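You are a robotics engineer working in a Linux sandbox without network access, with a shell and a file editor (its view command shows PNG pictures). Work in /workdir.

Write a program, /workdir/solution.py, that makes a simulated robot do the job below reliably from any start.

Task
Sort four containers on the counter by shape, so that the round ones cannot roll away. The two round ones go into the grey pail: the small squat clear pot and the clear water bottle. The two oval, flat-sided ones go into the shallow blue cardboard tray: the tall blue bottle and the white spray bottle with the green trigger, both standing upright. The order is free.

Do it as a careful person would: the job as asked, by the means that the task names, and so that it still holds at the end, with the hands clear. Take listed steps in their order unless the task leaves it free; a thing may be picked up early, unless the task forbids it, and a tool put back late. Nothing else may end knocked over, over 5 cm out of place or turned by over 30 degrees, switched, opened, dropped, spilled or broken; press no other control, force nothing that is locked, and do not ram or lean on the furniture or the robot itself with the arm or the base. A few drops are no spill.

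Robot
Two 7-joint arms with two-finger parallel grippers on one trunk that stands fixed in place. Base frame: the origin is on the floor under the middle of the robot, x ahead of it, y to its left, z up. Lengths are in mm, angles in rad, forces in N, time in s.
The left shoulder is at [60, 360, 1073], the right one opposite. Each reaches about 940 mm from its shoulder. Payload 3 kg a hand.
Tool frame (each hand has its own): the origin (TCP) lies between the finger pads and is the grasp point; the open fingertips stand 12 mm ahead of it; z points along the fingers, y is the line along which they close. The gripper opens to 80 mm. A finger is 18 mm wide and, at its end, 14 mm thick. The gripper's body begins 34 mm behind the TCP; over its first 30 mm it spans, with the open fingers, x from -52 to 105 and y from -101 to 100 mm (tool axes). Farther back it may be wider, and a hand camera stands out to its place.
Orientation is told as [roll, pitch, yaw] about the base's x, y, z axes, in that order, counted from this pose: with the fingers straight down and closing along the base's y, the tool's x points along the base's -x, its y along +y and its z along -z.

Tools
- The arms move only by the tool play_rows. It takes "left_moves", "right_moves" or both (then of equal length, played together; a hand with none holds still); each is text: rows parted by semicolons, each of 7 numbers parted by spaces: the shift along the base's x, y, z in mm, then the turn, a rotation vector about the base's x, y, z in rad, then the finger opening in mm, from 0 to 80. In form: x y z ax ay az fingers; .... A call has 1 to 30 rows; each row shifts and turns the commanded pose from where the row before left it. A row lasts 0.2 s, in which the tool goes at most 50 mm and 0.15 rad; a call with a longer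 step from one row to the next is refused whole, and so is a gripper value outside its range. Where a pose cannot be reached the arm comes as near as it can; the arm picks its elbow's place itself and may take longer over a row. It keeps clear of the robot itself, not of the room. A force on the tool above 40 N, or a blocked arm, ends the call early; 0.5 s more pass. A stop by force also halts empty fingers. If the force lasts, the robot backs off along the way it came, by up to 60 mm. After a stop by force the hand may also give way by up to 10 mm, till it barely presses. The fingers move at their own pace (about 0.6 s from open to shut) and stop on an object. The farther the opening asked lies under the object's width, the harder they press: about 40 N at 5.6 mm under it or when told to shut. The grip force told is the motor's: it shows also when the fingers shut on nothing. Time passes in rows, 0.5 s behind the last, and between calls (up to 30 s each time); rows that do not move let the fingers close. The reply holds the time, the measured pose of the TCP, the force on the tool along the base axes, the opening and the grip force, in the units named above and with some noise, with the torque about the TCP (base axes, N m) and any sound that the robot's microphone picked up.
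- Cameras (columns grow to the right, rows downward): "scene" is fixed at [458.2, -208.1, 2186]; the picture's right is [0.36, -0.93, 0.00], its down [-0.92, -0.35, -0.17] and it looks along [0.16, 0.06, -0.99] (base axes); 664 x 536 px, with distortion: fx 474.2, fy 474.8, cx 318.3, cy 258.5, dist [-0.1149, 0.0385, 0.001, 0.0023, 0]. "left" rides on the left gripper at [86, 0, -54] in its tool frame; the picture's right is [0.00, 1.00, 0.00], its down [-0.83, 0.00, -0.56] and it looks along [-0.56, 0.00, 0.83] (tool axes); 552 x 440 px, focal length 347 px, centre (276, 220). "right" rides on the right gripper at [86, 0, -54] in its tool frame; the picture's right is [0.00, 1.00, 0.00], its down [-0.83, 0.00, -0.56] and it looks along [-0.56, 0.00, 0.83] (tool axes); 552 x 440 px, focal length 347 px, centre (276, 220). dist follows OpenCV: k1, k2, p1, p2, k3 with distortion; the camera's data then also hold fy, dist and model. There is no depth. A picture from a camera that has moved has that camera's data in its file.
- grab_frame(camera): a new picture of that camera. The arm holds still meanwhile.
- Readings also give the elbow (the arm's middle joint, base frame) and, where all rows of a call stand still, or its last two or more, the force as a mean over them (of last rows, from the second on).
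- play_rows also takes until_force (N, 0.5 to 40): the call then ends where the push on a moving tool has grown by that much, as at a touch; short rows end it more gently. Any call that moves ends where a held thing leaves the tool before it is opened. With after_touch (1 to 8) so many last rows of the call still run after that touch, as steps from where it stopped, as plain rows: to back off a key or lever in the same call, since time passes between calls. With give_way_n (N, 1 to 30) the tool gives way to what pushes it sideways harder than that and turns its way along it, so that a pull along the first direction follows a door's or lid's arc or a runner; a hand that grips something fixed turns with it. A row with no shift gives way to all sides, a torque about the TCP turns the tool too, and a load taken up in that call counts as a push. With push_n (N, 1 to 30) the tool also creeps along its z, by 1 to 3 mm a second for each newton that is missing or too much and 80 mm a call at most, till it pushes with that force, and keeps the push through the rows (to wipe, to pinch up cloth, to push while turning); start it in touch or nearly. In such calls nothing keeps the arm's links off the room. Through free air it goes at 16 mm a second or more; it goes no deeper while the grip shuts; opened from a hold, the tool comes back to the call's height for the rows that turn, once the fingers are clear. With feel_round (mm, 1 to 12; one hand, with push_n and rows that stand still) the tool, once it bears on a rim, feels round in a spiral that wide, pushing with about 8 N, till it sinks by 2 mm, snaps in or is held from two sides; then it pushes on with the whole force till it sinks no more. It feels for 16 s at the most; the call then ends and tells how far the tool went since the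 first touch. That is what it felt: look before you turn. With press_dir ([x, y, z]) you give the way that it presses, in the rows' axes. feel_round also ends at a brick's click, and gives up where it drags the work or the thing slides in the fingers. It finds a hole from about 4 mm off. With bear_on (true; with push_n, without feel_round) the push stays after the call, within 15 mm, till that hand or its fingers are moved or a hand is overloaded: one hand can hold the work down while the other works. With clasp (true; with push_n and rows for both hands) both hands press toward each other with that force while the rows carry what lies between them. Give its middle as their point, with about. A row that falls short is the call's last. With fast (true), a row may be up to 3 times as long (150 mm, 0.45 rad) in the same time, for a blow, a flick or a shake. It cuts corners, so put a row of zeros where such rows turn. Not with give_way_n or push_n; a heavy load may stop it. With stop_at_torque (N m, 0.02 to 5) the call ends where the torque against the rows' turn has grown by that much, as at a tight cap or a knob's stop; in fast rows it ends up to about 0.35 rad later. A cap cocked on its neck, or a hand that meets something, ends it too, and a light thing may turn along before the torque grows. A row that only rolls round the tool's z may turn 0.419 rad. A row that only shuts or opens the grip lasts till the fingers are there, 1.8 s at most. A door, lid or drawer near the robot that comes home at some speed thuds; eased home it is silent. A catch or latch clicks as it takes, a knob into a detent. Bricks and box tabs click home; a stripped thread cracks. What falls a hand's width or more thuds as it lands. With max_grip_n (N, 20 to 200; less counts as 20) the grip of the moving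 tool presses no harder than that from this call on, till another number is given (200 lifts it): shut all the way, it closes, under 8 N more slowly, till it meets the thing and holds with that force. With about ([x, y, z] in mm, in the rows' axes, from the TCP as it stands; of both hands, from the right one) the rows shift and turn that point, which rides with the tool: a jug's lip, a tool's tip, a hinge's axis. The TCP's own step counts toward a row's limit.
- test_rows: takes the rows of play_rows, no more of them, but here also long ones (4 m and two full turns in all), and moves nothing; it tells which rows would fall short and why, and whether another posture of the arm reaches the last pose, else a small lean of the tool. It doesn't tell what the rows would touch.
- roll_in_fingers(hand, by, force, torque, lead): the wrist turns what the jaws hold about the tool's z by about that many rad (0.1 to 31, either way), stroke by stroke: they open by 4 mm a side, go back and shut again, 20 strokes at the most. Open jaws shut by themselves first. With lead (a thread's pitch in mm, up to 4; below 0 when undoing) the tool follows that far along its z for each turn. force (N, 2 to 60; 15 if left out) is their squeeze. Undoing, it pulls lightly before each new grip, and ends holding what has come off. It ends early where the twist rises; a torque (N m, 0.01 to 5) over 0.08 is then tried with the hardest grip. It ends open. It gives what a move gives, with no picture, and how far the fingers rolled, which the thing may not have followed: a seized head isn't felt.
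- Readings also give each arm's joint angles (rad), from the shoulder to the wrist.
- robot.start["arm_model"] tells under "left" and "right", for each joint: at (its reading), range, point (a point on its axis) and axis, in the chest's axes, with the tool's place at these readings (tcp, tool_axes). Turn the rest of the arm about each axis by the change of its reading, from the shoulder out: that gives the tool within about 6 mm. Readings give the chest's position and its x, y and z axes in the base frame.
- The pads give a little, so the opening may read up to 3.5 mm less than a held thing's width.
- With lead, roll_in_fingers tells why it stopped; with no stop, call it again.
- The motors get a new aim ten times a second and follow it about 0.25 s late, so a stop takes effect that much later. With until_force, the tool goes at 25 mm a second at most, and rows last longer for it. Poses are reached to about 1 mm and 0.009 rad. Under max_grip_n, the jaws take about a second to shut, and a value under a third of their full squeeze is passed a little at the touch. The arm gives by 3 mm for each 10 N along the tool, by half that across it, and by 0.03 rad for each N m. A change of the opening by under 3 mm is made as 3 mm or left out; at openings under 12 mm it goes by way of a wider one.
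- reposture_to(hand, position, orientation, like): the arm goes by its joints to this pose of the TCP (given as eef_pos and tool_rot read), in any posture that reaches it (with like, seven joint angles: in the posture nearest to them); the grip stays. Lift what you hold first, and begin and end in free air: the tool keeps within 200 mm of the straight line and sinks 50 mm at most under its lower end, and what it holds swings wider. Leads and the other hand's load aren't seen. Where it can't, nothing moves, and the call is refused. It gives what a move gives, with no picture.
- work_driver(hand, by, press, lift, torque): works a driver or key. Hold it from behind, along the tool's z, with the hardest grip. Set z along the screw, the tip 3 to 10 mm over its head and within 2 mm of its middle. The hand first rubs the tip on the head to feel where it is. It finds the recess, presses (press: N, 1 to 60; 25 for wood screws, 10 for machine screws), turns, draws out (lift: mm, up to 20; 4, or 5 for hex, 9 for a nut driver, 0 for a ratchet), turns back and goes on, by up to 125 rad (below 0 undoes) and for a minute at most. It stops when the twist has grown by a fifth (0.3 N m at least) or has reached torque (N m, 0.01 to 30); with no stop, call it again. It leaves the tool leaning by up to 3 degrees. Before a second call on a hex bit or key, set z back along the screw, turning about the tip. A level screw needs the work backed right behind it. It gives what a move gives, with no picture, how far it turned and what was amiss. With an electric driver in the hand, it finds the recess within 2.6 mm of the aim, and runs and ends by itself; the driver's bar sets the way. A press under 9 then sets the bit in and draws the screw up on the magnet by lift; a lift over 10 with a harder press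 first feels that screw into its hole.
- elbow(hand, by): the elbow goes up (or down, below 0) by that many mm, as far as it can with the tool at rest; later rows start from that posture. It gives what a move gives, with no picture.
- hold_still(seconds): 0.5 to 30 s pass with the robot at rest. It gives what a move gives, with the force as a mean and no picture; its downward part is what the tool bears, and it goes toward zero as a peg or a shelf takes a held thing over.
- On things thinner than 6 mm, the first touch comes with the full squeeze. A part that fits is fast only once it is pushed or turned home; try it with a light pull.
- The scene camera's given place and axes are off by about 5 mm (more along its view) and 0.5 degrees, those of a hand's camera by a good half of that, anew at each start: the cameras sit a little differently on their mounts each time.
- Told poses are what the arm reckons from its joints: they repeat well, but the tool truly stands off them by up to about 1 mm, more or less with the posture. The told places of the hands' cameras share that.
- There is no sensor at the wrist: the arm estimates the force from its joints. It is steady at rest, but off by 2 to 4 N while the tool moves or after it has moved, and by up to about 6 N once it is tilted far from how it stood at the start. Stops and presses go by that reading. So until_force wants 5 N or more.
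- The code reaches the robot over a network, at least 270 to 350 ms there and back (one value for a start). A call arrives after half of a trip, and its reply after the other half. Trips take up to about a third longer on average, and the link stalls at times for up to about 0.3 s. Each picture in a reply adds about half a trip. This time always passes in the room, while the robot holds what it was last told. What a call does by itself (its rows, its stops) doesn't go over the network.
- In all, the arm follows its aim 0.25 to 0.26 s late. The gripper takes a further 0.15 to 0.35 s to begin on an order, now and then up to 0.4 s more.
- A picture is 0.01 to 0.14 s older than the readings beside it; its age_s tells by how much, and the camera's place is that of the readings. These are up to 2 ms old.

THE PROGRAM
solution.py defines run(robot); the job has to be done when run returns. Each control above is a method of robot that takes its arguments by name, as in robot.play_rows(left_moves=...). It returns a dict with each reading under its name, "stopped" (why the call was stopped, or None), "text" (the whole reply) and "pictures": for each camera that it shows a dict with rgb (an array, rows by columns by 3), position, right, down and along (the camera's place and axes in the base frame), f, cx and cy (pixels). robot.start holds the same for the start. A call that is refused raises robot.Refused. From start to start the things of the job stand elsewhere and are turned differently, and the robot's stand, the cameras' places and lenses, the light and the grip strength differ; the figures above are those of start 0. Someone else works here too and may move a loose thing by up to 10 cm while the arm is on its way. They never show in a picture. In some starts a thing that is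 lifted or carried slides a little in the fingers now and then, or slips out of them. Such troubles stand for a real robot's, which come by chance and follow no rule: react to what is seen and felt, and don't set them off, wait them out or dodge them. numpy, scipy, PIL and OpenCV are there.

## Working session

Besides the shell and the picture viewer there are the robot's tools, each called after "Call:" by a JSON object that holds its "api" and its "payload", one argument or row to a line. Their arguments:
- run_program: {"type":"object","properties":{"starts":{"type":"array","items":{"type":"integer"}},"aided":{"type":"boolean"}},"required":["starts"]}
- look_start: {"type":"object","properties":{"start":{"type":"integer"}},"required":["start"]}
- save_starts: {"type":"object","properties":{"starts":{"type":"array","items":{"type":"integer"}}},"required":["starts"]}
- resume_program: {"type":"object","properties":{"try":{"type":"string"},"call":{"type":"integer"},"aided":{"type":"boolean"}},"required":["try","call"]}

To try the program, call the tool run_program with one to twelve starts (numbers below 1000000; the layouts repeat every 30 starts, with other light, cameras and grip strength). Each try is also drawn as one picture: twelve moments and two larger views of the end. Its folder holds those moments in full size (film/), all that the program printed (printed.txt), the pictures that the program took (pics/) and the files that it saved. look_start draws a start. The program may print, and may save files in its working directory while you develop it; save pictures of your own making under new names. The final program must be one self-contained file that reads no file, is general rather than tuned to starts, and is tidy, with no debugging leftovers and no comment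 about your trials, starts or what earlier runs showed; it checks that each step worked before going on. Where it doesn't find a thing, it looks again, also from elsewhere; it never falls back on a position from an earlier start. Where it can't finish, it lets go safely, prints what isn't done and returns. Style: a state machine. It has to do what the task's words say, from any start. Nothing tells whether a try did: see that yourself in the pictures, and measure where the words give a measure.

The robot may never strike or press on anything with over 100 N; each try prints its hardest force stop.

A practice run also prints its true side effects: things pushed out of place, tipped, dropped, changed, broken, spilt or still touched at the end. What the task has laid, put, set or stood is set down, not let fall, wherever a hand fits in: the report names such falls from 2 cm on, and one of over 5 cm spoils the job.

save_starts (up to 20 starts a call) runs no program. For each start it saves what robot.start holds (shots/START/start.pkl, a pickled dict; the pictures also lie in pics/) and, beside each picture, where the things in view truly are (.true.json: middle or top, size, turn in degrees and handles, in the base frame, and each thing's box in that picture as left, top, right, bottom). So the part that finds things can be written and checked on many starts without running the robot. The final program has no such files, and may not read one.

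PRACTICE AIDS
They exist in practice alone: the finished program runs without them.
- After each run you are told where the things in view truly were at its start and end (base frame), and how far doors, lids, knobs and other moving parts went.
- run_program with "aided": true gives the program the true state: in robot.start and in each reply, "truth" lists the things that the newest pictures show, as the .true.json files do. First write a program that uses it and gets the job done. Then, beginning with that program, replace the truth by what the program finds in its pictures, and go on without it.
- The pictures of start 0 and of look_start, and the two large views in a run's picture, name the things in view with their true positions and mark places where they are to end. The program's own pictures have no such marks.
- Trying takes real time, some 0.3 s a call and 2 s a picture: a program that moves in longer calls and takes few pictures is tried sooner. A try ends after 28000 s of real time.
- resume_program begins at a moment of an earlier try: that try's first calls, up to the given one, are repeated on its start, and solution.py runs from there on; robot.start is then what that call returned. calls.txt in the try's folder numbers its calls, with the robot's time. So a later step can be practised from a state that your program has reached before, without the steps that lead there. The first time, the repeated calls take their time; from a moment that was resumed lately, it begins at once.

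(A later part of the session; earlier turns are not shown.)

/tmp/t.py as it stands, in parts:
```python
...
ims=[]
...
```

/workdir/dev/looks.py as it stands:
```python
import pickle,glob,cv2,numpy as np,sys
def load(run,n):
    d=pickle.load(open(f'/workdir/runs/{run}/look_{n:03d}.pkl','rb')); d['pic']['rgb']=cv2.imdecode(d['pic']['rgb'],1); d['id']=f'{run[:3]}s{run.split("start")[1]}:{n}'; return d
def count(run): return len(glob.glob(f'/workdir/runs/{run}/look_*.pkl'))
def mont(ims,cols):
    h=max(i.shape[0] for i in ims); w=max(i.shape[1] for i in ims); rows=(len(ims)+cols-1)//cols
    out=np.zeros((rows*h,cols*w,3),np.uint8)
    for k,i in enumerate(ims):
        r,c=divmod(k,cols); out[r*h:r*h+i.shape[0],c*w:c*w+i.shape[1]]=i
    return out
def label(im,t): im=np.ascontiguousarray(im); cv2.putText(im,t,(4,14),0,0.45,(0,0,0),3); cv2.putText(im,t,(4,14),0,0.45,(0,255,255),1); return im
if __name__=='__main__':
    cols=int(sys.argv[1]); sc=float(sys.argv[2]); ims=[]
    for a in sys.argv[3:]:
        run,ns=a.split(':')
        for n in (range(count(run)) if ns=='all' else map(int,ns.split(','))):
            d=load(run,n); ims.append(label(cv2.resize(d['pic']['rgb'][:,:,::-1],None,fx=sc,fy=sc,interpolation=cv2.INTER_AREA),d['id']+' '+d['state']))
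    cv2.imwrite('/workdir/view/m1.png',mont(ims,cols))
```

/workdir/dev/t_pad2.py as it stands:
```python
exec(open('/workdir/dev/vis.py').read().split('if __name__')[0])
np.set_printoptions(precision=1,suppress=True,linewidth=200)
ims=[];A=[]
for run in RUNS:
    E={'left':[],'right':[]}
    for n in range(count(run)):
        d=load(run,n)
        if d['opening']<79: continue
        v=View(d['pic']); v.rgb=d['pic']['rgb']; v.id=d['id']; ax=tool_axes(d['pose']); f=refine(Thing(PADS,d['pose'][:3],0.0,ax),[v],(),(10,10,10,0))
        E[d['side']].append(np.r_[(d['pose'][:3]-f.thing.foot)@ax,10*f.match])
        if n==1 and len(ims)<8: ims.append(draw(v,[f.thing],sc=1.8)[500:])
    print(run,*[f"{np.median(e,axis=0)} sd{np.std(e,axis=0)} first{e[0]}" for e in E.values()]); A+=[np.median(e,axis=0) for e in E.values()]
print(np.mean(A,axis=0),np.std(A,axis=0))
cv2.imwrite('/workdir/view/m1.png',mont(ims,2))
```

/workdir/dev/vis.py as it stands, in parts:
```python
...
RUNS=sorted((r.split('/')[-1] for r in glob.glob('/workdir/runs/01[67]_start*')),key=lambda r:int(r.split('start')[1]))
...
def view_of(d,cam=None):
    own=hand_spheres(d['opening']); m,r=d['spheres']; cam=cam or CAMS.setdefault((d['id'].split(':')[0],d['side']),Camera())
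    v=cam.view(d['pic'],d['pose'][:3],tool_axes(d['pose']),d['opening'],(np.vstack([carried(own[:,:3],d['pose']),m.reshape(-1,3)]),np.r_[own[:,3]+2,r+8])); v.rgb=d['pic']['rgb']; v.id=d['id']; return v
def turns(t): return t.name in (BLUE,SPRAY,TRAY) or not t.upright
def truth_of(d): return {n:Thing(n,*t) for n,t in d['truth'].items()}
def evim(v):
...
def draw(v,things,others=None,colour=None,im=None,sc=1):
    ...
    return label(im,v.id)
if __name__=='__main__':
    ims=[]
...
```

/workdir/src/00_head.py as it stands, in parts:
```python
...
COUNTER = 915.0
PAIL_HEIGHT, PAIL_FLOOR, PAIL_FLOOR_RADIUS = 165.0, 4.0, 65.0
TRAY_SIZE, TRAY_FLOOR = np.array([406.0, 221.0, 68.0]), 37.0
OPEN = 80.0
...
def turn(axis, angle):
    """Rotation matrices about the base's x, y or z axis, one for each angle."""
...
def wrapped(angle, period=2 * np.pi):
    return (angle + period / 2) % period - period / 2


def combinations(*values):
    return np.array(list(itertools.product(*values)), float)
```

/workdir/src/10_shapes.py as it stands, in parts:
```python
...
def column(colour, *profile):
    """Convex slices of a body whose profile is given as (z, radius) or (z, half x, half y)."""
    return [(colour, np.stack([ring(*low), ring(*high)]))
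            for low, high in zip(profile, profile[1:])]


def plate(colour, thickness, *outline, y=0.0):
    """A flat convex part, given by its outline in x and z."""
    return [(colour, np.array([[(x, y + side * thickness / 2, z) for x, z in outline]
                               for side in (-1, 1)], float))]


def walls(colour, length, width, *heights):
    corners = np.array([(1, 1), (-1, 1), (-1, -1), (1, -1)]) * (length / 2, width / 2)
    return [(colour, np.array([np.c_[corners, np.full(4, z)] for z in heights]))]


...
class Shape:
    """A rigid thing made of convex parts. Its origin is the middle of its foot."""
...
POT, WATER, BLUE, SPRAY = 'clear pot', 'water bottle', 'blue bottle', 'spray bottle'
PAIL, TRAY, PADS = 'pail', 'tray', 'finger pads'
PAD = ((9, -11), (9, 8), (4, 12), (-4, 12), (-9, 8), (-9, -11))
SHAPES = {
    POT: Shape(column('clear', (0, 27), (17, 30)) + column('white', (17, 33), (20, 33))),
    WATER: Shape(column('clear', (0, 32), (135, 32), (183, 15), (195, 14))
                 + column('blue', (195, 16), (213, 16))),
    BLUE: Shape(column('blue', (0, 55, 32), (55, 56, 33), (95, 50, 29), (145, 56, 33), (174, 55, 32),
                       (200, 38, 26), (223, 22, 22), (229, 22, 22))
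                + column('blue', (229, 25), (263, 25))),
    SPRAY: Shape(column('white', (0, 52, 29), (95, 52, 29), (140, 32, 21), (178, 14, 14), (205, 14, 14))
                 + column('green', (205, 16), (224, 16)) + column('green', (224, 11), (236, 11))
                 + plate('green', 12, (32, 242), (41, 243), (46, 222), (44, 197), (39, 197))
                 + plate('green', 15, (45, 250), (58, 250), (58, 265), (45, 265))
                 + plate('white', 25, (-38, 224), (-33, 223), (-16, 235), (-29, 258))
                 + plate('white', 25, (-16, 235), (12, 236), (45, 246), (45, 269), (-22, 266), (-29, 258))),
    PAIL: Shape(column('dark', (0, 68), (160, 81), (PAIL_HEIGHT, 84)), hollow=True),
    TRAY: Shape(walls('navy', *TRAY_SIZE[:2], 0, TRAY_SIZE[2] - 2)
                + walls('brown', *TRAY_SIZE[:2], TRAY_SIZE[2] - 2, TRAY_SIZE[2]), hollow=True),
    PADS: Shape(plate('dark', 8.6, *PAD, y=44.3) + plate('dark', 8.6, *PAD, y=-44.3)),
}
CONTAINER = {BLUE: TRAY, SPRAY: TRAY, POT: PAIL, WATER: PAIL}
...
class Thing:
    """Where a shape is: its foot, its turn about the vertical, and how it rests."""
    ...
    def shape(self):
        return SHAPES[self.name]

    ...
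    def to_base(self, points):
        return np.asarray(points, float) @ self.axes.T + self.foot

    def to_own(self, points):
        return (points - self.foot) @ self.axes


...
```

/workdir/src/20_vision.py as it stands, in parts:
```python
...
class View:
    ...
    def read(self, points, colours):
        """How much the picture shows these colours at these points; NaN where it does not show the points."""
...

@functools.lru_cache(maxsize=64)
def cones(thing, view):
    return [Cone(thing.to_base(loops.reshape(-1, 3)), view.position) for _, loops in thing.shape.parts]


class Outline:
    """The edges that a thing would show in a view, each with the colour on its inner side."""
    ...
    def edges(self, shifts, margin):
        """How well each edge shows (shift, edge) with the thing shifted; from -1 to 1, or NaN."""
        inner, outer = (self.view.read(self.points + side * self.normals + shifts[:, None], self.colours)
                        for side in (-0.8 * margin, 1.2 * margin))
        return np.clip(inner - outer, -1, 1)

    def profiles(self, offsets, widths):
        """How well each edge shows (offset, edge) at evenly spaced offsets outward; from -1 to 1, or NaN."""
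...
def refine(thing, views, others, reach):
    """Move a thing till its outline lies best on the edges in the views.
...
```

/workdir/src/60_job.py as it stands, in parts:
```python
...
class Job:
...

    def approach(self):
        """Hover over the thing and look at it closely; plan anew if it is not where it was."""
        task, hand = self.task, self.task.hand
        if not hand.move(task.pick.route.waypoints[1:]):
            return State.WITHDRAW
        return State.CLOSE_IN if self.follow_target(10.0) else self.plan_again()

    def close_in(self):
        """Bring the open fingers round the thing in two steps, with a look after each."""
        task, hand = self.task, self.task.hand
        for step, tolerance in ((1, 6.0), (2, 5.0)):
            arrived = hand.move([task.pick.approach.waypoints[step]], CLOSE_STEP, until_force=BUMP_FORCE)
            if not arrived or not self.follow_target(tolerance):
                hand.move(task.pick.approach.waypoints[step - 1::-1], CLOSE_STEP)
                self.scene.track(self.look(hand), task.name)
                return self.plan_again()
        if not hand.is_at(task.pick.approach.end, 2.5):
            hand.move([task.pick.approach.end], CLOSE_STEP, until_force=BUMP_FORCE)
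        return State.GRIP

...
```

```bash
cd /workdir && sed -i "s/^PAD = .*/PAD = ((9, -4.2), (9, 10.5), (6, 12), (-6, 12), (-9, 10.5), (-9, -4.2))/; s/plate('dark', 8.6, \*PAD, y=44.3) + plate('dark', 8.6, \*PAD, y=-44.3)/plate('dark', 9, *PAD, y=44.5) + plate('dark', 9, *PAD, y=-44.5)/" src/10_shapes.py && python3 dev/t_pad2.py && cat > dev/t_refine.py <<'EOF'
exec(open('/workdir/dev/vis.py').read().split('if __name__')[0])
import collections
np.set_printoptions(precision=1,suppress=True,linewidth=200)
rng=np.random.default_rng(0); R=collections.defaultdict(list); E=collections.defaultdict(list)
for run in RUNS:
    for n in range(count(run)):
        d=load(run,n); T=truth_of(d)
        if n<4: view_of(d)
        if d['state'] not in('approach','close_in'): continue
        v=view_of(d); nm=d['name']; t=T[nm]
        t0=replace(t,foot=t.foot+np.r_[rng.normal(0,3,2),0],yaw=t.yaw+rng.normal(0,.08)); c=time.time()
        f=refine(t0,[v],[x for k,x in T.items() if k!=nm],(12,12,0,12*turns(t))); c=time.time()-c
        e=((f.thing.foot-t.foot)@turn('z',d['pose'][3]))[:2]; dist=np.linalg.norm(t.to_base((0,0,t.shape.height))-d['pose'][:3])
        R[nm].append(f"{d['id']:10s} {d['side'][0]} p{np.degrees(d['pose'][4]):3.0f} e{e} y{np.degrees(wrapped(f.thing.yaw-t.yaw))*turns(t):3.0f} s{f.shown:4.0f} m{f.match:.2f}"); E[nm].append(np.r_[e,np.degrees(wrapped(f.thing.yaw-t.yaw))*turns(t)])
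for k,v in R.items():
    print(k,np.mean(E[k],axis=0),np.std(E[k],axis=0),np.abs(E[k]).max(axis=0))
    if len(sys.argv)>1:
      for i in range(0,len(v),3): print(' | '.join(x if j==0 else x[17:] for j,x in enumerate(v[i:i+3])))
print(c)
EOF
python3 dev/t_refine.py v
```

```text
016_start2 [ 1.3  2.8 -0.8  9.3] sd[0.7 0.3 0.5 0.3] first[ 1.1  3.1 -0.2  9.2] [-2.8  2.7  0.9  9.2] sd[0.4 0.7 0.6 0.4] first[-2.8  2.3  1.1  9.1]
016_start4 [3.6 0.6 2.2 9.6] sd[0.6 0.3 0.5 0.3] first[4.8 1.  1.6 9.2] [-1.1  4.6  3.4  9.4] sd[0.5 0.3 0.2 0.4] first[-1.2  4.4  3.   9.2]
016_start6 [-3.1 -0.   3.9  9.6] sd[0.6 0.5 0.4 0.3] first[-3.1  0.   4.   9.5] [2.5 3.8 1.  9.6] sd[0.8 0.4 0.5 0.8] first[2.7 3.8 1.2 8.7]
016_start10 [ 2.2 -0.  -2.3  9.6] sd[0.5 0.4 0.5 0.3] first[ 2.4 -0.  -3.   9.6] [ 1.  -0.5 -6.6  9.4] sd[1.2 0.6 0.5 0.5] first[ 0.8 -1.1 -6.3  8.7]
017_start11 [-0.5  1.9 -1.5  9.9] sd[0.4 0.5 0.4 0.7] first[ 0.1  2.3 -2.  10. ] [-0.2  0.4 -2.1  9.2] sd[0.5 0.6 0.3 0.4] first[-0.   0.8 -2.5  9.3]
017_start12 [ 2.9 -0.4  2.1  8.8] sd[0.4 0.5 0.5 0.5] first[ 3.7 -0.1  2.7  8.8] [-2.   2.3  2.2  9.4] sd[0.9 0.4 0.5 0.7] first[-2.8  2.7  2.4  9. ]
017_start13 [-3.8  2.2  1.   9.4] sd[0.7 0.5 0.4 0.4] first[-3.3  2.2  0.5  9.1] [-2.2 -1.5 -1.8  9.1] sd[0.7 0.5 0.6 0.4] first[-1.4 -2.3 -1.8  9.1]
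017_start14 [1.4 1.  2.3 8.9] sd[0.5 0.4 0.5 0.5] first[1.3 1.1 2.3 8.9] [ 4.1 -1.4 -4.1  9.2] sd[0.6 0.3 0.4 0.6] first[ 4.2 -1.6 -5.2  9.2]
017_start15 [ 1.8  2.7 -3.2  9.5] sd[0.4 0.4 0.4 0.3] first[ 1.9  3.5 -3.   9.5] [ 2.6 -0.3  1.1  9.1] sd[0.4 0.3 0.4 0.6] first[ 3.1 -0.2  0.7  8.1]
017_start16 [-1.4  0.2  4.9  9.3] sd[0.8 0.4 0.5 0.5] first[0.1 0.2 4.2 9.1] [-5.1  2.   5.1  9.5] sd[0.4 0.4 0.4 0.6] first[-4.6  2.5  4.7  9.6]
017_start17 [ 1.  -0.5  0.4  9.5] sd[0.6 0.3 0.5 0.4] first[ 2.1 -0.4  0.4  9.2] [-0.3 -0.6 -2.7  9.6] sd[0.4 0.6 0.4 0.8] first[-0.4 -0.5 -3.2  9.6]
017_start18 [-5.7 -1.3  5.3  9.5] sd[0.6 0.4 0.5 0.6] first[-5.7 -1.6  4.7  9.3] [-0.9 -2.2 -2.4  9.1] sd[0.9 0.8 0.4 0.7] first[-0.6 -2.6 -2.4  9.6]
017_start19 [ 0.6  0.2 -2.7  9.7] sd[0.6 0.2 0.4 0.6] first[ 0.3  0.1 -2.6  9.8] [-3.3 -1.5 -0.   9.6] sd[0.4 0.5 0.3 0.2] first[-3.4 -1.2  0.   9.5]
[-0.3  0.7  0.2  9.4] [2.6 1.8 3.  0.3]
blue bottle [-0.4  0.1  2.2] [2.1 0.7 4.6] [ 5.4  1.9 10.5]
016s2:4    r p  8 e[-1.  -0.5] y -1 s1171 m0.86 |  e[1.3 0.2] y 10 s1683 m0.79 |  e[-4.4 -1.1] y  1 s1638 m0.82
016s4:4    r p  8 e[0.5 0.8] y  6 s1195 m0.94 |  e[1.  0.9] y  5 s1624 m0.93 |  e[0.  1.1] y  4 s1635 m0.93
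016s6:8    r p 25 e[ 1.6 -0.4] y -4 s 954 m1.00 |  e[ 3.1 -0.1] y  7 s1436 m0.86 |  e[-4.2  0.6] y -3 s1564 m0.98
016s6:15   r p 25 e[1.9 1.1] y  4 s 955 m0.95 |  e[-2.3  0.6] y -6 s1398 m0.95 |  e[-3.9  0.2] y -5 s1627 m0.95
016s10:4   r p  8 e[ 0.7 -0.2] y -5 s1114 m0.87 |  e[ 1.3 -0. ] y -4 s1546 m0.83 |  e[-1.  -0.5] y -4 s1668 m0.80
017s11:4   r p 16 e[ 0.1 -0.2] y -0 s1076 m0.97 |  e[2.7 0.2] y-11 s1459 m0.79 |  e[-3.3 -1.9] y  7 s1533 m0.74
017s12:4   r p  0 e[-0.4  1.2] y  6 s1226 m0.77 |  e[-0.4  1.1] y  5 s1646 m0.82 |  e[-4.9  0.4] y -1 s1608 m0.86
017s13:4   r p  8 e[ 0.1 -0.4] y  7 s1260 m0.85 |  e[ 1.9 -0.2] y -4 s1718 m0.92 |  e[-5.4  0. ] y -1 s1781 m0.95
017s14:4   r p 25 e[ 1.  -0.1] y  5 s 949 m1.00 |  e[-0.5 -0. ] y  5 s1317 m0.94 |  e[-1.1 -0.4] y  4 s1413 m0.91
017s14:9   r p 25 e[ 0.2 -0.2] y  5 s 922 m1.00 |  e[4.3 0.6] y  6 s1354 m0.93 |  e[-2.2 -0.2] y  4 s1650 m0.92
017s15:4   r p  8 e[0.3 1.8] y  5 s1193 m0.94 |  e[0.6 1.2] y  5 s1677 m0.93 |  e[-0.4  1.1] y  3 s1665 m0.93
017s16:16  r p -0 e[-0.7 -1.1] y  5 s1252 m0.84 |  e[ 1.2 -0.3] y -1 s1682 m0.85 |  e[-0.5 -0.1] y  1 s1647 m0.84
017s17:4   r p  8 e[-0.7 -0.6] y -2 s1185 m0.87 |  e[1.1 0. ] y  8 s1653 m0.78 |  e[-2.9 -1. ] y  2 s1620 m0.80
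017s18:6   r p  8 e[-1.8 -0.6] y  6 s1138 m0.90 |  e[-0.9 -0.1] y  7 s1563 m0.89 |  e[-1.4  0.4] y  5 s1643 m0.87
017s19:16  r p -0 e[ 0.4 -0.6] y  5 s1207 m0.96 |  e[ 2. -0.] y  5 s1651 m0.95 |  e[1.4 0.3] y  5 s1731 m0.93
spray bottle [3.2 0.2 0.2] [4.8 1.1 5.1] [27.3  2.8 16.5]
016s2:16   r p 45 e[2.5 0.4] y  2 s 719 m0.49 |  e[ 4.4 -0.5] y-11 s1206 m0.51 |  e[10.7  1.2] y-16 s1615 m0.61
016s4:16   r p 35 e[5.8 1.6] y  2 s 781 m0.59 |  e[5.5 0.2] y -1 s1065 m0.72 |  e[8.  0.9] y 15 s1657 m0.68
016s4:21   r p 35 e[3.4 1.5] y  3 s 810 m0.60 |  e[ 4.5 -0.5] y -0 s1171 m0.65 |  e[7.1 1. ] y 14 s1672 m0.66
016s6:27   r p 16 e[1.  0.6] y  0 s1159 m0.92 |  e[1.7 1.4] y -0 s1176 m0.85 |  e[3.  1.2] y  9 s1553 m0.76
016s10:16  r p 55 e[ 6.  -0.2] y  1 s1313 m0.90 |  e[8.5 0.8] y  3 s2233 m0.86 |  e[-4.9 -1.8] y -4 s2729 m0.73
017s11:16  r p  0 e[0.9 0.2] y  1 s1108 m0.77 |  e[-0.7  1. ] y  0 s1073 m0.90 |  e[-0.8 -0.6] y -3 s 976 m0.91
017s12:16  r p 16 e[0.4 0.6] y  1 s1381 m0.91 |  e[ 1.6 -2. ] y -2 s2076 m0.80 |  e[2.2 0.2] y  0 s2748 m0.86
017s12:21  r p 16 e[ 0.1 -0.1] y  0 s1366 m0.89 |  e[ 1.1 -1.6] y -1 s2013 m0.81 |  e[ 0.3 -0. ] y  0 s2680 m0.89
017s13:16  r p 55 e[ 3.2 -0.5] y -1 s1060 m0.83 |  e[ 6.7 -0.1] y -3 s1912 m0.68 |  e[27.3  1.2] y-12 s2763 m0.49
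017s14:21  r p -0 e[ 0.2 -0.7] y  0 s1185 m0.84 |  e[ 0.6 -0.6] y -0 s1496 m0.81 |  e[ 0.8 -1.8] y -1 s1957 m0.85
017s15:16  r p 45 e[5.9 2. ] y  0 s1199 m0.89 |  e[-1.4  1.6] y -0 s2366 m0.70 |  e[-0.5  1.6] y  0 s2798 m0.65
017s15:23  r p 45 e[5.4 1.3] y  1 s1160 m0.88 |  e[-0.8  1. ] y  0 s2590 m0.71 |  e[-2.7  1.1] y  1 s3094 m0.64
017s16:4   r p 16 e[1.4 0.3] y  1 s1160 m0.85 |  e[-0.1 -0.2] y  1 s2001 m0.82 |  e[1.8 0.8] y  1 s2638 m0.84
017s17:17  r p  0 e[ 3.1 -0.7] y  1 s1006 m0.72 |  e[1.2 0.5] y  1 s1534 m0.69 |  e[ 0.8 -2.8] y -2 s2043 m0.84
017s18:18  r p 65 e[6.2 1.5] y -1 s1274 m0.59 |  e[9.3 0.7] y -2 s1991 m0.64 |  e[ 2.4 -0.9] y  4 s2044 m0.58
017s19:4   r p 25 e[-0.3 -0.3] y  0 s 676 m0.74 |  e[ 5.9 -1.1] y -0 s 901 m0.55 |  e[ 4.8 -0.5] y 10 s1598 m0.50
clear pot [-0.5  0.   0. ] [2.2 0.7 0. ] [9.5 3.4 0. ]
016s2:28   l p 25 e[1.7 0.4] y -0 s 367 m0.95 |  e[0.2 0.2] y  0 s 451 m0.84 |  e[-9.5  3.4] y -0 s 466 m0.67
016s4:33   l p  0 e[-0.8 -0.2] y -0 s 394 m0.97 |  e[ 0.9 -1. ] y  0 s 172 m0.76 |  e[-0.9  0.3] y  0 s 327 m0.97
016s4:36   l p -0 e[-0.5 -0.3] y  0 s 397 m0.96 |  e[-0.9 -0.2] y  0 s 503 m0.84 |  e[1.  0.1] y  0 s 287 m0.78
016s6:40   l p  0 e[ 0.  -0.4] y  0 s 404 m0.87 |  e[-0.1  0.1] y  0 s 533 m0.74 |  e[-4.6 -0.9] y -0 s 351 m0.91
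016s10:29  r p-45 e[ 1.2 -0. ] y -0 s 374 m0.78 |  e[ 0.8 -0.4] y -0 s 530 m0.94 |  e[ 0.4 -0.1] y -0 s 380 m1.00
017s11:29  l p -0 e[-0.5  0.6] y -0 s 389 m0.93 |  e[0.3 0.2] y -0 s 504 m0.98 |  e[ 1.6 -0. ] y -0 s 353 m0.89
017s12:34  l p-16 e[-0.7  0.2] y -0 s 401 m0.95 |  e[-1.   0.2] y -0 s 531 m1.00 |  e[ 0.1 -0.2] y  0 s 333 m0.98
017s13:29  l p  0 e[0.3 0.5] y -0 s 398 m0.96 |  e[1.  0.7] y -0 s 520 m0.83 |  e[2.6 0.7] y -0 s 343 m0.87
017s14:34  l p -0 e[-0.5  0.7] y -0 s 397 m0.99 |  e[0.2 0.3] y  0 s 514 m1.00 |  e[2.1 0.4] y  0 s 315 m0.87
017s15:36  l p -0 e[-0.5 -0.5] y  0 s 385 m0.97 |  e[-0.4 -0.1] y -0 s 496 m0.99 |  e[-3.9 -0.3] y -0 s 382 m0.94
017s16:28  l p  0 e[-1.   0.2] y  0 s 407 m0.96 |  e[-1.4 -0.1] y  0 s 535 m0.98 |  e[-5.9  0.6] y -0 s 357 m0.89
017s17:29  l p  0 e[-0.1 -0.2] y -0 s 395 m0.87 |  e[ 0.2 -0.1] y  0 s 507 m0.78 |  e[ 1.8 -0.7] y  0 s 319 m0.84
017s18:31  l p  0 e[-0.4 -1.3] y -0 s 414 m0.92 |  e[ 0.2 -1.1] y  0 s 553 m0.97 |  e[ 1.5 -0.6] y -0 s 357 m0.79
017s19:28  l p -0 e[-0.7  0.1] y -0 s 361 m0.98 |  e[-0.1  0.5] y -0 s 506 m0.98 |  e[-3.4 -1. ] y -0 s 422 m0.87
water bottle [4.5 0.1 0. ] [4.6 0.7 0. ] [16.5  1.7  0. ]
016s2:40   l p -0 e[ 0.2 -0.1] y  0 s 336 m1.00 |  e[0.9 0.6] y -0 s 462 m1.00 |  e[2.4 0.1] y  0 s 362 m1.00
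016s4:48   l p 25 e[1.8 0.2] y -0 s 355 m1.00 |  e[3.6 0.4] y  0 s 442 m0.95 |  e[8.2 0.1] y  0 s 316 m0.94
016s6:52   l p 35 e[ 2.4 -0.4] y -0 s 352 m1.00 |  e[ 5.3 -0. ] y  0 s 459 m0.94 |  e[10.8  1.4] y -0 s 329 m0.86
016s10:42  l p 45 e[ 3.4 -0.8] y  0 s 341 m0.95 |  e[11.9 -0.5] y -0 s 402 m0.91 |  e[13.4 -1.1] y  0 s 456 m0.28
017s11:42  l p 25 e[ 4.1 -0.5] y -0 s 319 m1.00 |  e[6.7 0.1] y  0 s 425 m0.99 |  e[13.6  0.9] y  0 s 451 m0.94
017s12:45  l p  0 e[-0.6 -0.5] y  0 s 343 m1.00 |  e[ 0.8 -0.4] y -0 s 468 m1.00 |  e[ 1.5 -0.5] y -0 s 356 m1.00
017s13:41  l p 16 e[3.  0.6] y -0 s 317 m1.00 |  e[6.  1.1] y -0 s 455 m1.00 |  e[7.4 1.7] y -0 s 350 m0.98
017s14:46  l p  8 e[1.4 0.9] y  0 s 326 m1.00 |  e[2.9 0.8] y -0 s 453 m1.00 |  e[3.6 0.4] y  0 s 373 m0.91
017s15:49  l p -0 e[ 0.7 -0.3] y -0 s 309 m1.00 |  e[ 1.2 -0.2] y -0 s 450 m1.00 |  e[ 1.9 -0. ] y  0 s 378 m1.00
017s16:41  l p-45 e[-2.4  0.4] y  0 s 311 m1.00 |  e[-1.9  0.3] y  0 s 444 m1.00 |  e[-1.1  0.7] y -0 s 345 m1.00
017s17:41  l p 35 e[ 5.4 -0.5] y  0 s 342 m0.97 |  e[10.1 -0.1] y -0 s 426 m0.99 |  e[16.5  0.2] y -0 s 315 m0.76
017s18:43  l p 16 e[ 0.8 -1.4] y  0 s 365 m1.00 |  e[ 2.8 -1.2] y -0 s 488 m1.00 |  e[ 5.5 -0.8] y -0 s 358 m1.00
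017s19:41  l p 35 e[2.  0.2] y -0 s 341 m1.00 |  e[5.4 0.5] y -0 s 434 m0.99 |  e[13.6  0.7] y -0 s 442 m0.96
0.012966632843017578
```

```bash
cd /workdir && cat > dev/t_shape.py <<'EOF'
exec(open('/workdir/dev/vis.py').read().split('if __name__')[0])
import re,types
name={'w':WATER,'s':SPRAY,'b':BLUE,'p':PAIL,'t':TRAY,'o':POT}[sys.argv[1]]
SRC={WATER:"column('clear',(0,32),(135,32),(183,15),(195,14))+column('blue',([195],[16]),([213],[16]))",
 SPRAY:"column('white',(0,[52],[29]),([95],[52],[29]),([140],[32],[21]),([178],[14],[14]),(205,[14],[14]))+column('green',([205],[16]),([224],[16]))+column('green',(224,[11]),([236],[11]))+plate('green',[12],([32],242),([41],243),([46],[222]),([44],[197]),([39],[197]))+plate('green',[15],(45,[250]),([58],[250]),([58],[265]),(45,[265]))+plate('white',[25],([-38],[224]),([-33],[223]),([-16],[235]),([-29],[258]))+plate('white',[25],([-16],[235]),([12],[236]),([45],[246]),([45],[269]),([-22],[266]),([-29],[258]))",
 BLUE:"column('blue',(0,[55],[32]),([55],[56],[33]),([95],[50],[29]),([145],[56],[33]),([174],[55],[32]),([200],[38],[26]),([223],[22],[22]),(229,[22],[22]))+column('blue',([229],[25]),([263],[25]))",
 PAIL:"column('dark',(0,[68]),([140],[81]),([165],[84]))",
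 POT:"column('clear',(0,27),(17,30))+column('white',([17],[33]),([20],[33]))",
 TRAY:"walls('navy',406,221,0,60)+[(c,l+([0],[0],0)) for c,l in walls('brown',[406],[221],60,[68])]"}[name]
if len(sys.argv)>2: SRC=sys.argv[2]
P=np.array([float(x) for x in re.findall(r'\[(-?[\d.]+)\]',SRC)]); FMT=re.sub(r'\[(-?[\d.]+)\]','%g',SRC)
D=[]
for run in RUNS:
    for n in range(count(run)):
        d=load(run,n); T=truth_of(d)
        if n<4: view_of(d)
        if name not in T or not T[name].upright: continue
        if name in CONTAINER and not (d['state'] in('approach','close_in') and d['name']==name or (n in (1,3) and name in (BLUE,SPRAY))): continue
        if name==TRAY and n not in(1,3,4,15): continue
        if name==PAIL and not (n in (0,2) or d['state'] in('verify',) and d['name']==POT or d['state']=='carry' and d['name']==POT and np.linalg.norm(d['pose'][:2]-T[PAIL].foot[:2])<60): continue
        v=view_of(d); v.colours=v.colours.astype(np.float16); v.rgb=None; D.append((v,T[name],[x for k,x in T.items() if k!=name] if name in (PAIL,TRAY) else []))
print(len(D))
def score(P):
    SHAPES[name]=types.SimpleNamespace(parts=eval(FMT%tuple(P)),height=200); cones.cache_clear(); s=0
    for v,t,o in D:
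        ol=Outline(t,v,2.5,o)
        if not len(ol.points): continue
        e=ol.profiles(np.array([0,0.25]),(1.0,2.5))[0]; u=np.isfinite(e); s+=ol.sizes[u]@np.maximum(e[u],-.2)/(ol.sizes[u].sum()+200)
    return s/len(D)
best=score(P); print(best)
for step in (2,1,1,0.5):
    for i in range(len(P)):
        for sg in (1,-1):
            ok=False
            for _ in range(4):
                Q=P.copy(); Q[i]+=sg*step; s=score(Q)
                if s>best+2e-4: P,best,ok=Q,s,True
                else: break
            if ok: break
    print(step,round(best,3),FMT%tuple(P),flush=True)
EOF
export OMP_NUM_THREADS=1 OPENBLAS_NUM_THREADS=1; (python3 dev/t_shape.py s > /tmp/s.txt &) ; for k in w o p t b; do python3 dev/t_shape.py $k | (head -2; tail -1); done; sleep 20; cat /tmp/s.txt
```

```text
39
0.28514280025948396
0.5 0.442 column('clear',(0,32),(135,32),(183,15),(195,14))+column('blue',(197.5,16),(214.5,15))
42
0.4188136570105381
0.5 0.437 column('clear',(0,27),(17,30))+column('white',(18,33.5),(19.5,33))
60
0.10175873299013292
0.5 0.201 column('dark',(0,70),(147,85.5),(166.5,85.5))
52
0.11514139202526788
0.5 0.189 walls('navy',406,221,0,60)+[(c,l+(-4,3.5,0)) for c,l in walls('brown',411,221.5,60,71.5)]
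71
0.33905149587273214
0.5 0.43 column('blue',(0,59,33),(56,56.5,32),(94,51,28),(146.5,59,35),(172,55,33.5),(198,38,28),(219,21,24),(229,24.5,24))+column('blue',(227.5,24),(264.5,24))
74
0.24772515425420927
2 0.317 column('white',(0,52,35),(103,58,31),(148,34,23),(182,14,14),(205,14,14))+column('green',(207,16),(224,14))+column('green',(224,9),(236,9))+plate('green',12,(38,242),(41,243),(48,222),(42,197),(43,199))+plate('green',15,(45,254),(58,252),(58,265),(45,265))+plate('white',25,(-36,226),(-27,225),(-16,235),(-29,258))+plate('white',23,(-16,233),(12,236),(45,248),(45,269),(-22,264),(-31,260))
1 0.339 column('white',(0,51,32),(100,58,31),(148,34,22),(184,14,14),(205,14,13))+column('green',(208,16),(224,15))+column('green',(224,10),(236,9))+plate('green',13,(38,242),(40,243),(47,222),(42,199),(43,199))+plate('green',15,(45,256),(58,252),(58,265),(45,265))+plate('white',25,(-36,226),(-27,225),(-16,235),(-29,258))+plate('white',24,(-16,233),(12,236),(44,248),(44,269),(-22,264),(-31,260))
1 0.34 column('white',(0,51,32),(99,58,31),(148,34,22),(186,14,14),(205,14,13))+column('green',(208,16),(224,15))+column('green',(224,10),(236,9))+plate('green',13,(38,242),(40,243),(47,222),(42,199),(43,199))+plate('green',15,(45,256),(58,252),(58,265),(45,265))+plate('white',25,(-36,226),(-27,224),(-16,235),(-29,258))+plate('white',24,(-16,233),(12,236),(44,248),(44,269),(-22,264),(-31,260))
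0.5 0.342 column('white',(0,51,32),(99,58,31),(148,34,22),(186,14,14),(205,14,13))+column('green',(208,16),(223.5,15))+column('green',(224,10),(236,9))+plate('green',13,(38,242),(40,243),(47,222),(42.5,199),(43,199))+plate('green',15,(45,256),(58.5,252),(58,265),(45,265))+plate('white',25,(-36,226),(-27,224),(-16,235),(-29,258))+plate('white',24,(-16,233),(12,236),(44,248),(44,269),(-22,264),(-31,260))
```

```bash
cd /workdir && python3 - <<'EOF'
s=open('src/10_shapes.py').read()
i=s.index("SHAPES = {"); j=s.index("    PADS: Shape")
s=s[:i]+'''SHAPES = {
    POT: Shape(column('clear', (0, 27), (18, 30)) + column('white', (18, 33.3), (20, 33))),
    WATER: Shape(column('clear', (0, 32), (135, 32), (185, 15), (197.5, 14))
                 + column('blue', (197.5, 15.8), (214.5, 15.2))),
    BLUE: Shape(column('blue', (0, 57, 33), (56, 57, 33), (94, 51, 29), (146, 58, 35), (172, 55, 33),
                       (198, 38, 28), (219, 23), (228, 23))
                + column('blue', (228, 24.2), (264.5, 24))),
    SPRAY: Shape(column('white', (0, 52, 31), (100, 56, 31), (148, 34, 22), (186, 14), (208, 13.5))
                 + column('green', (208, 15.8), (223.5, 15.2)) + column('green', (223.5, 10), (236, 9.5))
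                 + plate('green', 13, (36, 242), (41, 243), (47, 222), (44, 199), (41, 199))
                 + plate('green', 15, (45, 253), (58, 252), (58, 265), (45, 265))
                 + plate('white', 25, (-36, 226), (-28, 224), (-16, 234), (-30, 259))
                 + plate('white', 24, (-16, 234), (12, 236), (44, 248), (44, 269), (-22, 264), (-30, 259))),
    PAIL: Shape(column('lining', (0, 66), (PAIL_HEIGHT, 81))
                + column('dark', (0, 70), (147, 82)) + column('dark', (147, 85), (PAIL_HEIGHT, 85.5)), hollow=True),
    TRAY: Shape(walls('navy', *TRAY_SIZE[:2], 0, TRAY_SIZE[2] - 2)
                + walls('brown', *TRAY_SIZE[:2], TRAY_SIZE[2] - 2, TRAY_SIZE[2]), hollow=True),
'''+s[j:]
open('src/10_shapes.py','w').write(s)
EOF
sed -i 's/np.array(\[406.0, 221.0, 68.0\])/np.array([408.0, 221.0, 70.0])/' src/00_head.py; python3 dev/t_refine.py v | sed -n '/spray/,$p' | grep -v "^01.*l p  0\|^01.*l p -0"
```

```text
spray bottle [ 0.5  0.1 -0.1] [2.3 1.  3.2] [10.3  2.5 13.7]
016s2:16   r p 45 e[-0.8  0.3] y  2 s 701 m0.44 |  e[-1.1 -0.3] y-14 s1276 m0.53 |  e[-2.2 -0.4] y-11 s1576 m0.66
016s4:16   r p 35 e[3.  0.4] y -0 s 669 m0.69 |  e[0.6 0.3] y -0 s1042 m0.71 |  e[0.8 0.6] y -5 s1473 m0.79
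016s4:21   r p 35 e[1.5 0.3] y  0 s 710 m0.67 |  e[0.2 0. ] y  1 s1218 m0.65 |  e[-0.8  0.2] y  5 s1541 m0.73
016s6:27   r p 16 e[-1.1  1.2] y -0 s1178 m0.93 |  e[-0.4  1.3] y  0 s1232 m0.84 |  e[-0.3  1. ] y  0 s1571 m0.78
016s10:16  r p 55 e[2.2 0.2] y  1 s1489 m0.81 |  e[1.8 0.1] y  0 s2368 m0.88 |  e[1.7 0.3] y  0 s2629 m0.82
017s11:16  r p  0 e[0.5 1.2] y  1 s1088 m0.82 |  e[-0.2  1.1] y  0 s1109 m0.91 |  e[0.4 1.5] y  1 s1019 m0.95
017s12:16  r p 16 e[ 0.1 -0.7] y -0 s1400 m0.93 |  e[ 0.5 -0. ] y  0 s2114 m0.86 |  e[1.  0.7] y  1 s2719 m0.86
017s12:21  r p 16 e[-0.3 -0.6] y  0 s1412 m0.90 |  e[ 0.1 -0.9] y -1 s2081 m0.86 |  e[0.6 0. ] y  0 s2692 m0.88
017s13:16  r p 55 e[-1.6 -0.4] y  1 s1036 m0.84 |  e[-0.4 -0.6] y  0 s1859 m0.67 |  e[ 4. -1.] y  0 s2203 m0.66
017s14:21  r p -0 e[-0.6 -0.5] y  0 s1265 m0.88 |  e[0.2 0. ] y  0 s1629 m0.83 |  e[ 0.  -0.1] y  1 s2014 m0.92
017s15:16  r p 45 e[3.9 2.2] y  1 s1242 m0.89 |  e[2.1 2. ] y  1 s2326 m0.85 |  e[4.1 2.4] y  1 s2829 m0.71
017s15:23  r p 45 e[2.5 1.1] y  0 s1172 m0.89 |  e[2.2 0.9] y  0 s2592 m0.84 |  e[-1.3  0.6] y -0 s2903 m0.77
017s16:4   r p 16 e[ 0.9 -0.6] y  0 s1200 m0.89 |  e[ 0.6 -0.8] y -0 s1944 m0.87 |  e[0.4 0.4] y  1 s2521 m0.85
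017s17:17  r p  0 e[ 2.3 -1.6] y -0 s1109 m0.86 |  e[ 0.7 -0.5] y  0 s1681 m0.75 |  e[-0. -1.] y  0 s2065 m0.87
017s18:18  r p 65 e[-0.2  1.1] y  1 s1310 m0.67 |  e[-10.3  -2.5] y  9 s1754 m0.60 |  e[ 1.2 -0.5] y  5 s2133 m0.63
017s19:4   r p 25 e[-0.1 -0.5] y -0 s 697 m0.76 |  e[ 7.4 -1.2] y  0 s 974 m0.50 |  e[ 0.6 -0.5] y -5 s1431 m0.59
clear pot [-0.5 -0.1  0. ] [2.4 0.6 0. ] [13.3  1.5  0. ]
016s2:28   l p 25 e[1.7 0.4] y -0 s 360 m0.94 |  e[-0.   0.6] y  0 s 453 m0.84 |  e[-13.3   0.9] y -0 s 470 m0.69
016s10:29  r p-45 e[ 1.2 -0.5] y -0 s 379 m0.78 |  e[ 0.8 -0.4] y -0 s 530 m0.94 |  e[ 0.4 -0.1] y -0 s 379 m1.00
017s12:34  l p-16 e[-0.6  0. ] y -0 s 401 m0.96 |  e[-1.   0.2] y -0 s 532 m1.00 |  e[0.1 1. ] y  0 s 336 m0.98
water bottle [ 0.5 -0.1  0. ] [3.5 0.8 0. ] [14.1  2.2  0. ]
016s4:48   l p 25 e[-0.9  0.2] y -0 s 338 m1.00 |  e[-1.   0.3] y  0 s 442 m0.99 |  e[-5.7 -1.3] y  0 s 343 m0.83
016s6:52   l p 35 e[-0.7  0.1] y -0 s 347 m1.00 |  e[-0.9 -0.2] y  0 s 468 m0.93 |  e[8.4 1.4] y -0 s 320 m0.90
016s10:42  l p 45 e[-0.9 -0.9] y  0 s 326 m1.00 |  e[-6.3 -2.2] y -0 s 431 m0.78 |  e[ 5.5 -1.5] y  0 s 342 m0.61
017s11:42  l p 25 e[ 1.6 -0.3] y -0 s 323 m1.00 |  e[ 2.3 -0.1] y  0 s 425 m0.99 |  e[3.7 0. ] y  0 s 475 m0.91
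017s13:41  l p 16 e[1.2 0.6] y -0 s 310 m1.00 |  e[2.7 1.2] y -0 s 454 m1.00 |  e[2.  1.6] y -0 s 349 m1.00
017s14:46  l p  8 e[-0.3  0.8] y  0 s 319 m1.00 |  e[0.3 0.9] y -0 s 463 m1.00 |  e[0.5 0.5] y  0 s 366 m0.92
017s16:41  l p-45 e[-2.4  0.4] y  0 s 299 m1.00 |  e[-2.1  0.2] y  0 s 432 m1.00 |  e[-1.8  0.5] y -0 s 369 m1.00
017s17:41  l p 35 e[ 2.7 -0.6] y  0 s 337 m0.98 |  e[ 3.3 -0.6] y -0 s 419 m0.89 |  e[14.1  0.2] y -0 s 310 m0.87
017s18:43  l p 16 e[-0.4 -1.5] y  0 s 356 m1.00 |  e[ 0.1 -1.2] y -0 s 485 m1.00 |  e[ 0.  -0.9] y -0 s 382 m0.95
017s19:41  l p 35 e[-0.9  0. ] y -0 s 336 m1.00 |  e[-1.6  0.9] y -0 s 444 m0.93 |  e[4.8 0.6] y -0 s 329 m0.94
0.012283563613891602
```

```bash
cd /workdir && cat > src/25_scene.py <<'EOF'
# ---------------------------------------------------------------- the scene

# For each thing: the grain of the coarse search, and the turns that it tries.
SEARCH = {TRAY: (20, np.arange(16) * np.pi / 16), PAIL: (14, [0.0]), BLUE: (11, np.arange(3) * np.pi / 3),
          SPRAY: (7, np.arange(8) * np.pi / 4), WATER: (6, [0.0]), POT: (7, [0.0])}
TILE = 120.0
TILES = combinations((480, 720, 960), np.arange(-720, 481, 240), (COUNTER,))


class Scene:
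    """What is known about the things on the counter."""

    def __init__(self):
        self.things = {}

    def others(self, name):
        return [thing for other, thing in self.things.items() if other != name]

    def ground(self, name, feet):
        """The heights at which a thing would stand in these places."""
        heights = np.full(len(feet), COUNTER)
        if name in CONTAINER and TRAY in self.things:
            heights += TRAY_FLOOR * (np.abs(self.things[TRAY].to_own(feet))[:, :2] < TRAY_SIZE[:2] / 2).all(axis=1)
        return heights

    def proposals(self, template, views):
        """Places within a tile round the template where its outline roughly shows, with their scores."""
        grain = SEARCH[template.name][0]
        steps = np.linspace(-TILE, TILE, 1 + 2 * int(TILE / grain / 1.5))
        shifts = combinations(steps, steps, (0,))
        shifts[:, 2] = self.ground(template.name, template.foot + shifts) - COUNTER
        scores = np.zeros(len(shifts))
        for view in views:
            outline = Outline(template, view, 2.0 * grain)
            scores += np.nan_to_num(np.maximum(outline.edges(shifts, grain), -0.2) - 0.25) @ outline.weights
        peaks = ndimage.maximum_filter(scores.reshape(len(steps), -1), 5).ravel() == scores
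        return [(scores[i], replace(template, foot=template.foot + shifts[i])) for i in np.flatnonzero(peaks & (scores > 0))]

    def search(self, name, views, tiles, count=6):
        """The best fits of a thing within these tiles, best first."""
        grain, yaws = SEARCH[name]
        found = [proposal for tile in tiles for yaw in yaws
                 for proposal in self.proposals(Thing(name, tile, yaw), views)]
        found.sort(key=lambda proposal: -proposal[0])
        reach = 1.5 * grain + 3
        fits = [refine(thing, views, self.others(name), (reach, reach, 0, 2 * reach * (len(yaws) > 1)))
                for _, thing in found[:count]]
        return sorted(fits, key=lambda fit: -fit.score)
EOF
cat > dev/t_search.py <<'EOF'
exec(open('/workdir/dev/vis.py').read().split('if __name__')[0])
np.set_printoptions(precision=0,suppress=True,linewidth=200)
sel=[int(x) for x in sys.argv[1].split(',')]
for run in RUNS[int(sys.argv[2])::2]:
    D=[load(run,n) for n in range(4)]; V=[view_of(d) for d in D]; T=truth_of(D[-1]); S=Scene(); line=run[4:]; t0=time.time(); V=[V[i] for i in sel]
    for name in SEARCH:
        fits=S.search(name,V,TILES,10); t=T[name]
        good=[f for f in fits if np.linalg.norm((f.thing.foot-t.foot)[:2])<20]; bad=[f for f in fits if np.linalg.norm((f.thing.foot-t.foot)[:2])>=20]
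        line+=f' |{name[:2]} '
        if good: f=good[0]; line+=f"{np.linalg.norm((f.thing.foot-t.foot)[:2]):.0f}"+(f"/{np.degrees(wrapped(f.thing.yaw-t.yaw,np.pi*(1+(name==SPRAY)))):.0f}" if turns(t) else '')+f" m{f.match:.2f} {f.score:.0f}"
        else: line+='MISS'
        if bad: line+=f" ({bad[0].match:.2f} {bad[0].score:.0f})"+('!!' if fits[0] is bad[0] else '')
        S.things[name]=good[0].thing if good else t
    print(line,f'{time.time()-t0:.0f}s',flush=True)
EOF
export OMP_NUM_THREADS=1 OPENBLAS_NUM_THREADS=1; python3 dev/t_search.py 0,1,2,3 0 > /tmp/a.txt & python3 dev/t_search.py 0,1,2,3 1; wait; cat /tmp/a.txt;  python3 dev/t_search.py 0,1 0 > /tmp/a.txt & python3 dev/t_search.py 0,1 1; wait; cat /tmp/a.txt
```

```text
start4 |tr 7/-0 m0.67 530 (0.51 178) |pa 1 m0.68 628 (0.15 -169) |bl 2/2 m0.87 1550 (0.34 -110) |sp 1/-3 m0.48 331 (0.48 31) |wa 7 m0.68 94 (0.62 9) |cl 3 m0.69 138 (0.85 169)!! 12s
start10 |tr 9/-0 m0.73 721 (0.53 243) |pa 6 m0.61 408 (0.34 -22) |bl 3/1 m0.93 1623 (0.19 -355) |sp 4/-1 m0.49 350 (0.54 83) |wa 5 m0.94 177 (0.36 1) |cl MISS (0.87 177)!! 12s
start12 |tr 7/0 m0.77 628 (0.64 402) |pa 3 m0.63 419 (0.48 40) |bl 2/3 m0.85 817 (0.62 286) |sp 3/1 m0.71 1471 (0.44 67) |wa 2 m0.97 341 (0.69 54) |cl 3 m0.88 273 (0.64 144) 11s
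start14 |tr 11/0 m0.66 445 (0.54 234) |pa 3 m0.71 710 (0.26 -139) |bl 0/-1 m0.92 1436 (0.35 73) |sp 1/1 m0.66 832 (0.28 -108) |wa 2 m0.89 325 (0.73 62) |cl 3 m0.88 399 (0.63 163) 11s
start16 |tr 7/0 m0.70 597 (0.56 251) |pa 3 m0.74 909 (0.74 41) |bl 1/-1 m0.84 1293 |sp 1/1 m0.75 1196 |wa 2 m0.96 287 (0.31 -22) |cl 1 m0.82 358 (0.55 122) 10s
start2 |tr 10/-0 m0.90 1037 (0.57 405) |pa 2 m0.67 588 (0.41 28) |bl 2/-0 m0.91 1339 (0.42 59) |sp 4/21 m0.32 -65 (0.40 21)!! |wa 2 m0.95 187 (0.49 47) |cl 1 m0.80 203 (0.89 182) 13s
start4 |tr 8/-0 m0.80 270 (0.59 108) |pa 2 m0.65 382 (0.20 -37) |bl 1/1 m0.87 1056 (0.46 18) |sp 1/-3 m0.50 327 (0.28 -48) |wa 7 m0.68 94 (0.58 37) |cl 4 m0.64 103 (0.88 88) 5s
start10 |tr 7/-0 m0.66 341 (0.51 99) |pa 6 m0.63 314 (0.25 -92) |bl 4/2 m0.92 1027 (0.42 16) |sp 4/-1 m0.50 361 (0.87 66) |wa 5 m0.94 177 (1.00 23) |cl 4 m0.64 49 (0.90 92)!! 6s
start12 |tr 7/0 m0.70 395 (0.53 181) |pa 4 m0.64 187 (0.31 -60) |bl 1/3 m0.86 645 (0.55 173) |sp 4/-2 m0.60 508 (0.43 45) |wa 7 m0.78 95 (0.69 54) |cl MISS (0.75 47)!! 6s
start14 |tr 11/0 m0.69 356 (0.38 48) |pa 5 m0.69 305 (0.45 32) |bl 1/-4 m0.88 886 (0.28 -59) |sp 1/1 m0.61 365 (0.42 22) |wa 2 m0.71 113 (0.73 62) |cl 3 m0.80 165 (0.86 88) 5s
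start16 |tr 7/0 m0.65 386 (0.53 183) |pa 3 m0.74 414 (0.74 41) |bl 0/2 m0.77 570 |sp 0/-3 m0.70 804 |wa 3 m0.99 100 (0.49 22) |cl 2 m0.76 149 (0.93 88) 6s
start2 |tr 8/-0 m0.93 454 (0.70 256) |pa 7 m0.62 362 (0.36 24) |bl 2/-1 m0.90 827 (0.32 5) |sp 5/20 m0.36 20 (0.26 -16) |wa 2 m0.95 187 (0.53 29) |cl 3 m0.79 152 (0.88 90) 5sTraceback (most recent call last):
  File "/workdir/dev/t_search.py", line 7, in <module>
    fits=S.search(name,V,TILES,10); t=T[name]
                                      ~^^^^^^
KeyError: 'pail'
Traceback (most recent call last):
  File "/workdir/dev/t_search.py", line 7, in <module>
    fits=S.search(name,V,TILES,10); t=T[name]
                                      ~^^^^^^
KeyError: 'pail'
Traceback (most recent call last):
  File "/workdir/dev/t_search.py", line 7, in <module>
    fits=S.search(name,V,TILES,10); t=T[name]
                                      ~^^^^^^
KeyError: 'pail'
Traceback (most recent call last):
  File "/workdir/dev/t_search.py", line 7, in <module>
    fits=S.search(name,V,TILES,10); t=T[name]
                                      ~^^^^^^
KeyError: 'pail'
```

```bash
cd /workdir && python3 - <<'EOF'
s=open('dev/vis.py').read()
s=s.replace("def truth_of(d): return {n:Thing(n,*t) for n,t in d['truth'].items()}","""@functools.lru_cache
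def first_pail(run):
    for n in range(count(run)):
        t=pickle.load(open(f'/workdir/runs/{run}/look_{n:03d}.pkl','rb'))['truth']
        if PAIL in t: return t[PAIL]
def truth_of(d): return {n:Thing(n,*t) for n,t in {PAIL:first_pail(d['run']),**d['truth']}.items() if t}""")
open('dev/vis.py','w').write(s)
s=open('dev/looks.py').read().replace("; return d\n","; d['run']=run; return d\n",1); open('dev/looks.py','w').write(s)
EOF
cat > dev/t_show.py <<'EOF'
exec(open('/workdir/dev/vis.py').read().split('if __name__')[0])
np.set_printoptions(precision=0,suppress=True,linewidth=200); ims=[]
for a in sys.argv[1:]:
    st,k,sel=a.split(':'); run=[r for r in RUNS if r.endswith('start'+st)][0]; name=[n for n in SHAPES if n[:2]==k][0]
    D=[load(run,int(n)) for n in sel.split(',')]; V=[view_of(d) for d in D]; T=truth_of(D[-1]); S=Scene(); S.things=dict(T)
    fits=S.search(name,V,TILES,10); print(a,'true',T[name].foot,[(f.thing.foot[:2].round().tolist(),round(float(f.match),2),round(f.score)) for f in fits[:5]])
    for v in V:
        im=draw(v,[T[name]],list(T.values()))
        for f,c in zip([f for f in fits if np.linalg.norm(f.thing.foot-T[name].foot)>20],[(255,0,255),(0,255,255),(255,0,0)]): draw(v,[f.thing],list(T.values()),c,im)
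        ims.append(cv2.resize(im,None,fx=.9,fy=.9))
cv2.imwrite('/workdir/view/m1.png',mont(ims,4))
EOF
python3 dev/t_show.py 10:cl:0,1,2,3 12:cl:0,1,2,3 2:sp:0,1,2,3 14:wa:0,1,2,3
```

```text
10:cl:0,1,2,3 true [779.  64. 915.] [([1024.0, 601.0], 0.87, 177), ([842.0, 572.0], 0.71, 129), ([842.0, 572.0], 0.7, 125), ([988.0, 273.0], 0.57, 91), ([541.0, 515.0], 0.45, 37)]
12:cl:0,1,2,3 true [636. 130. 915.] [([633.0, 130.0], 0.87, 272), ([633.0, 130.0], 0.87, 271), ([814.0, 281.0], 0.64, 145), ([993.0, 527.0], 0.56, 74), ([991.0, 596.0], 0.45, 20)]
2:sp:0,1,2,3 true [ 926. -277.  915.] [([460.0, -807.0], 0.39, 17), ([460.0, -807.0], 0.39, 17), ([480.0, -804.0], 0.34, -1), ([434.0, -802.0], 0.34, -1), ([504.0, -840.0], 0.31, -12)]
14:wa:0,1,2,3 true [728.   5. 915.] [([726.0, 6.0], 0.89, 325), ([483.0, -390.0], 0.73, 62), ([622.0, -367.0], 0.2, -9), ([622.0, -354.0], 0.23, -11), ([671.0, -359.0], 0.0, -57)]
```

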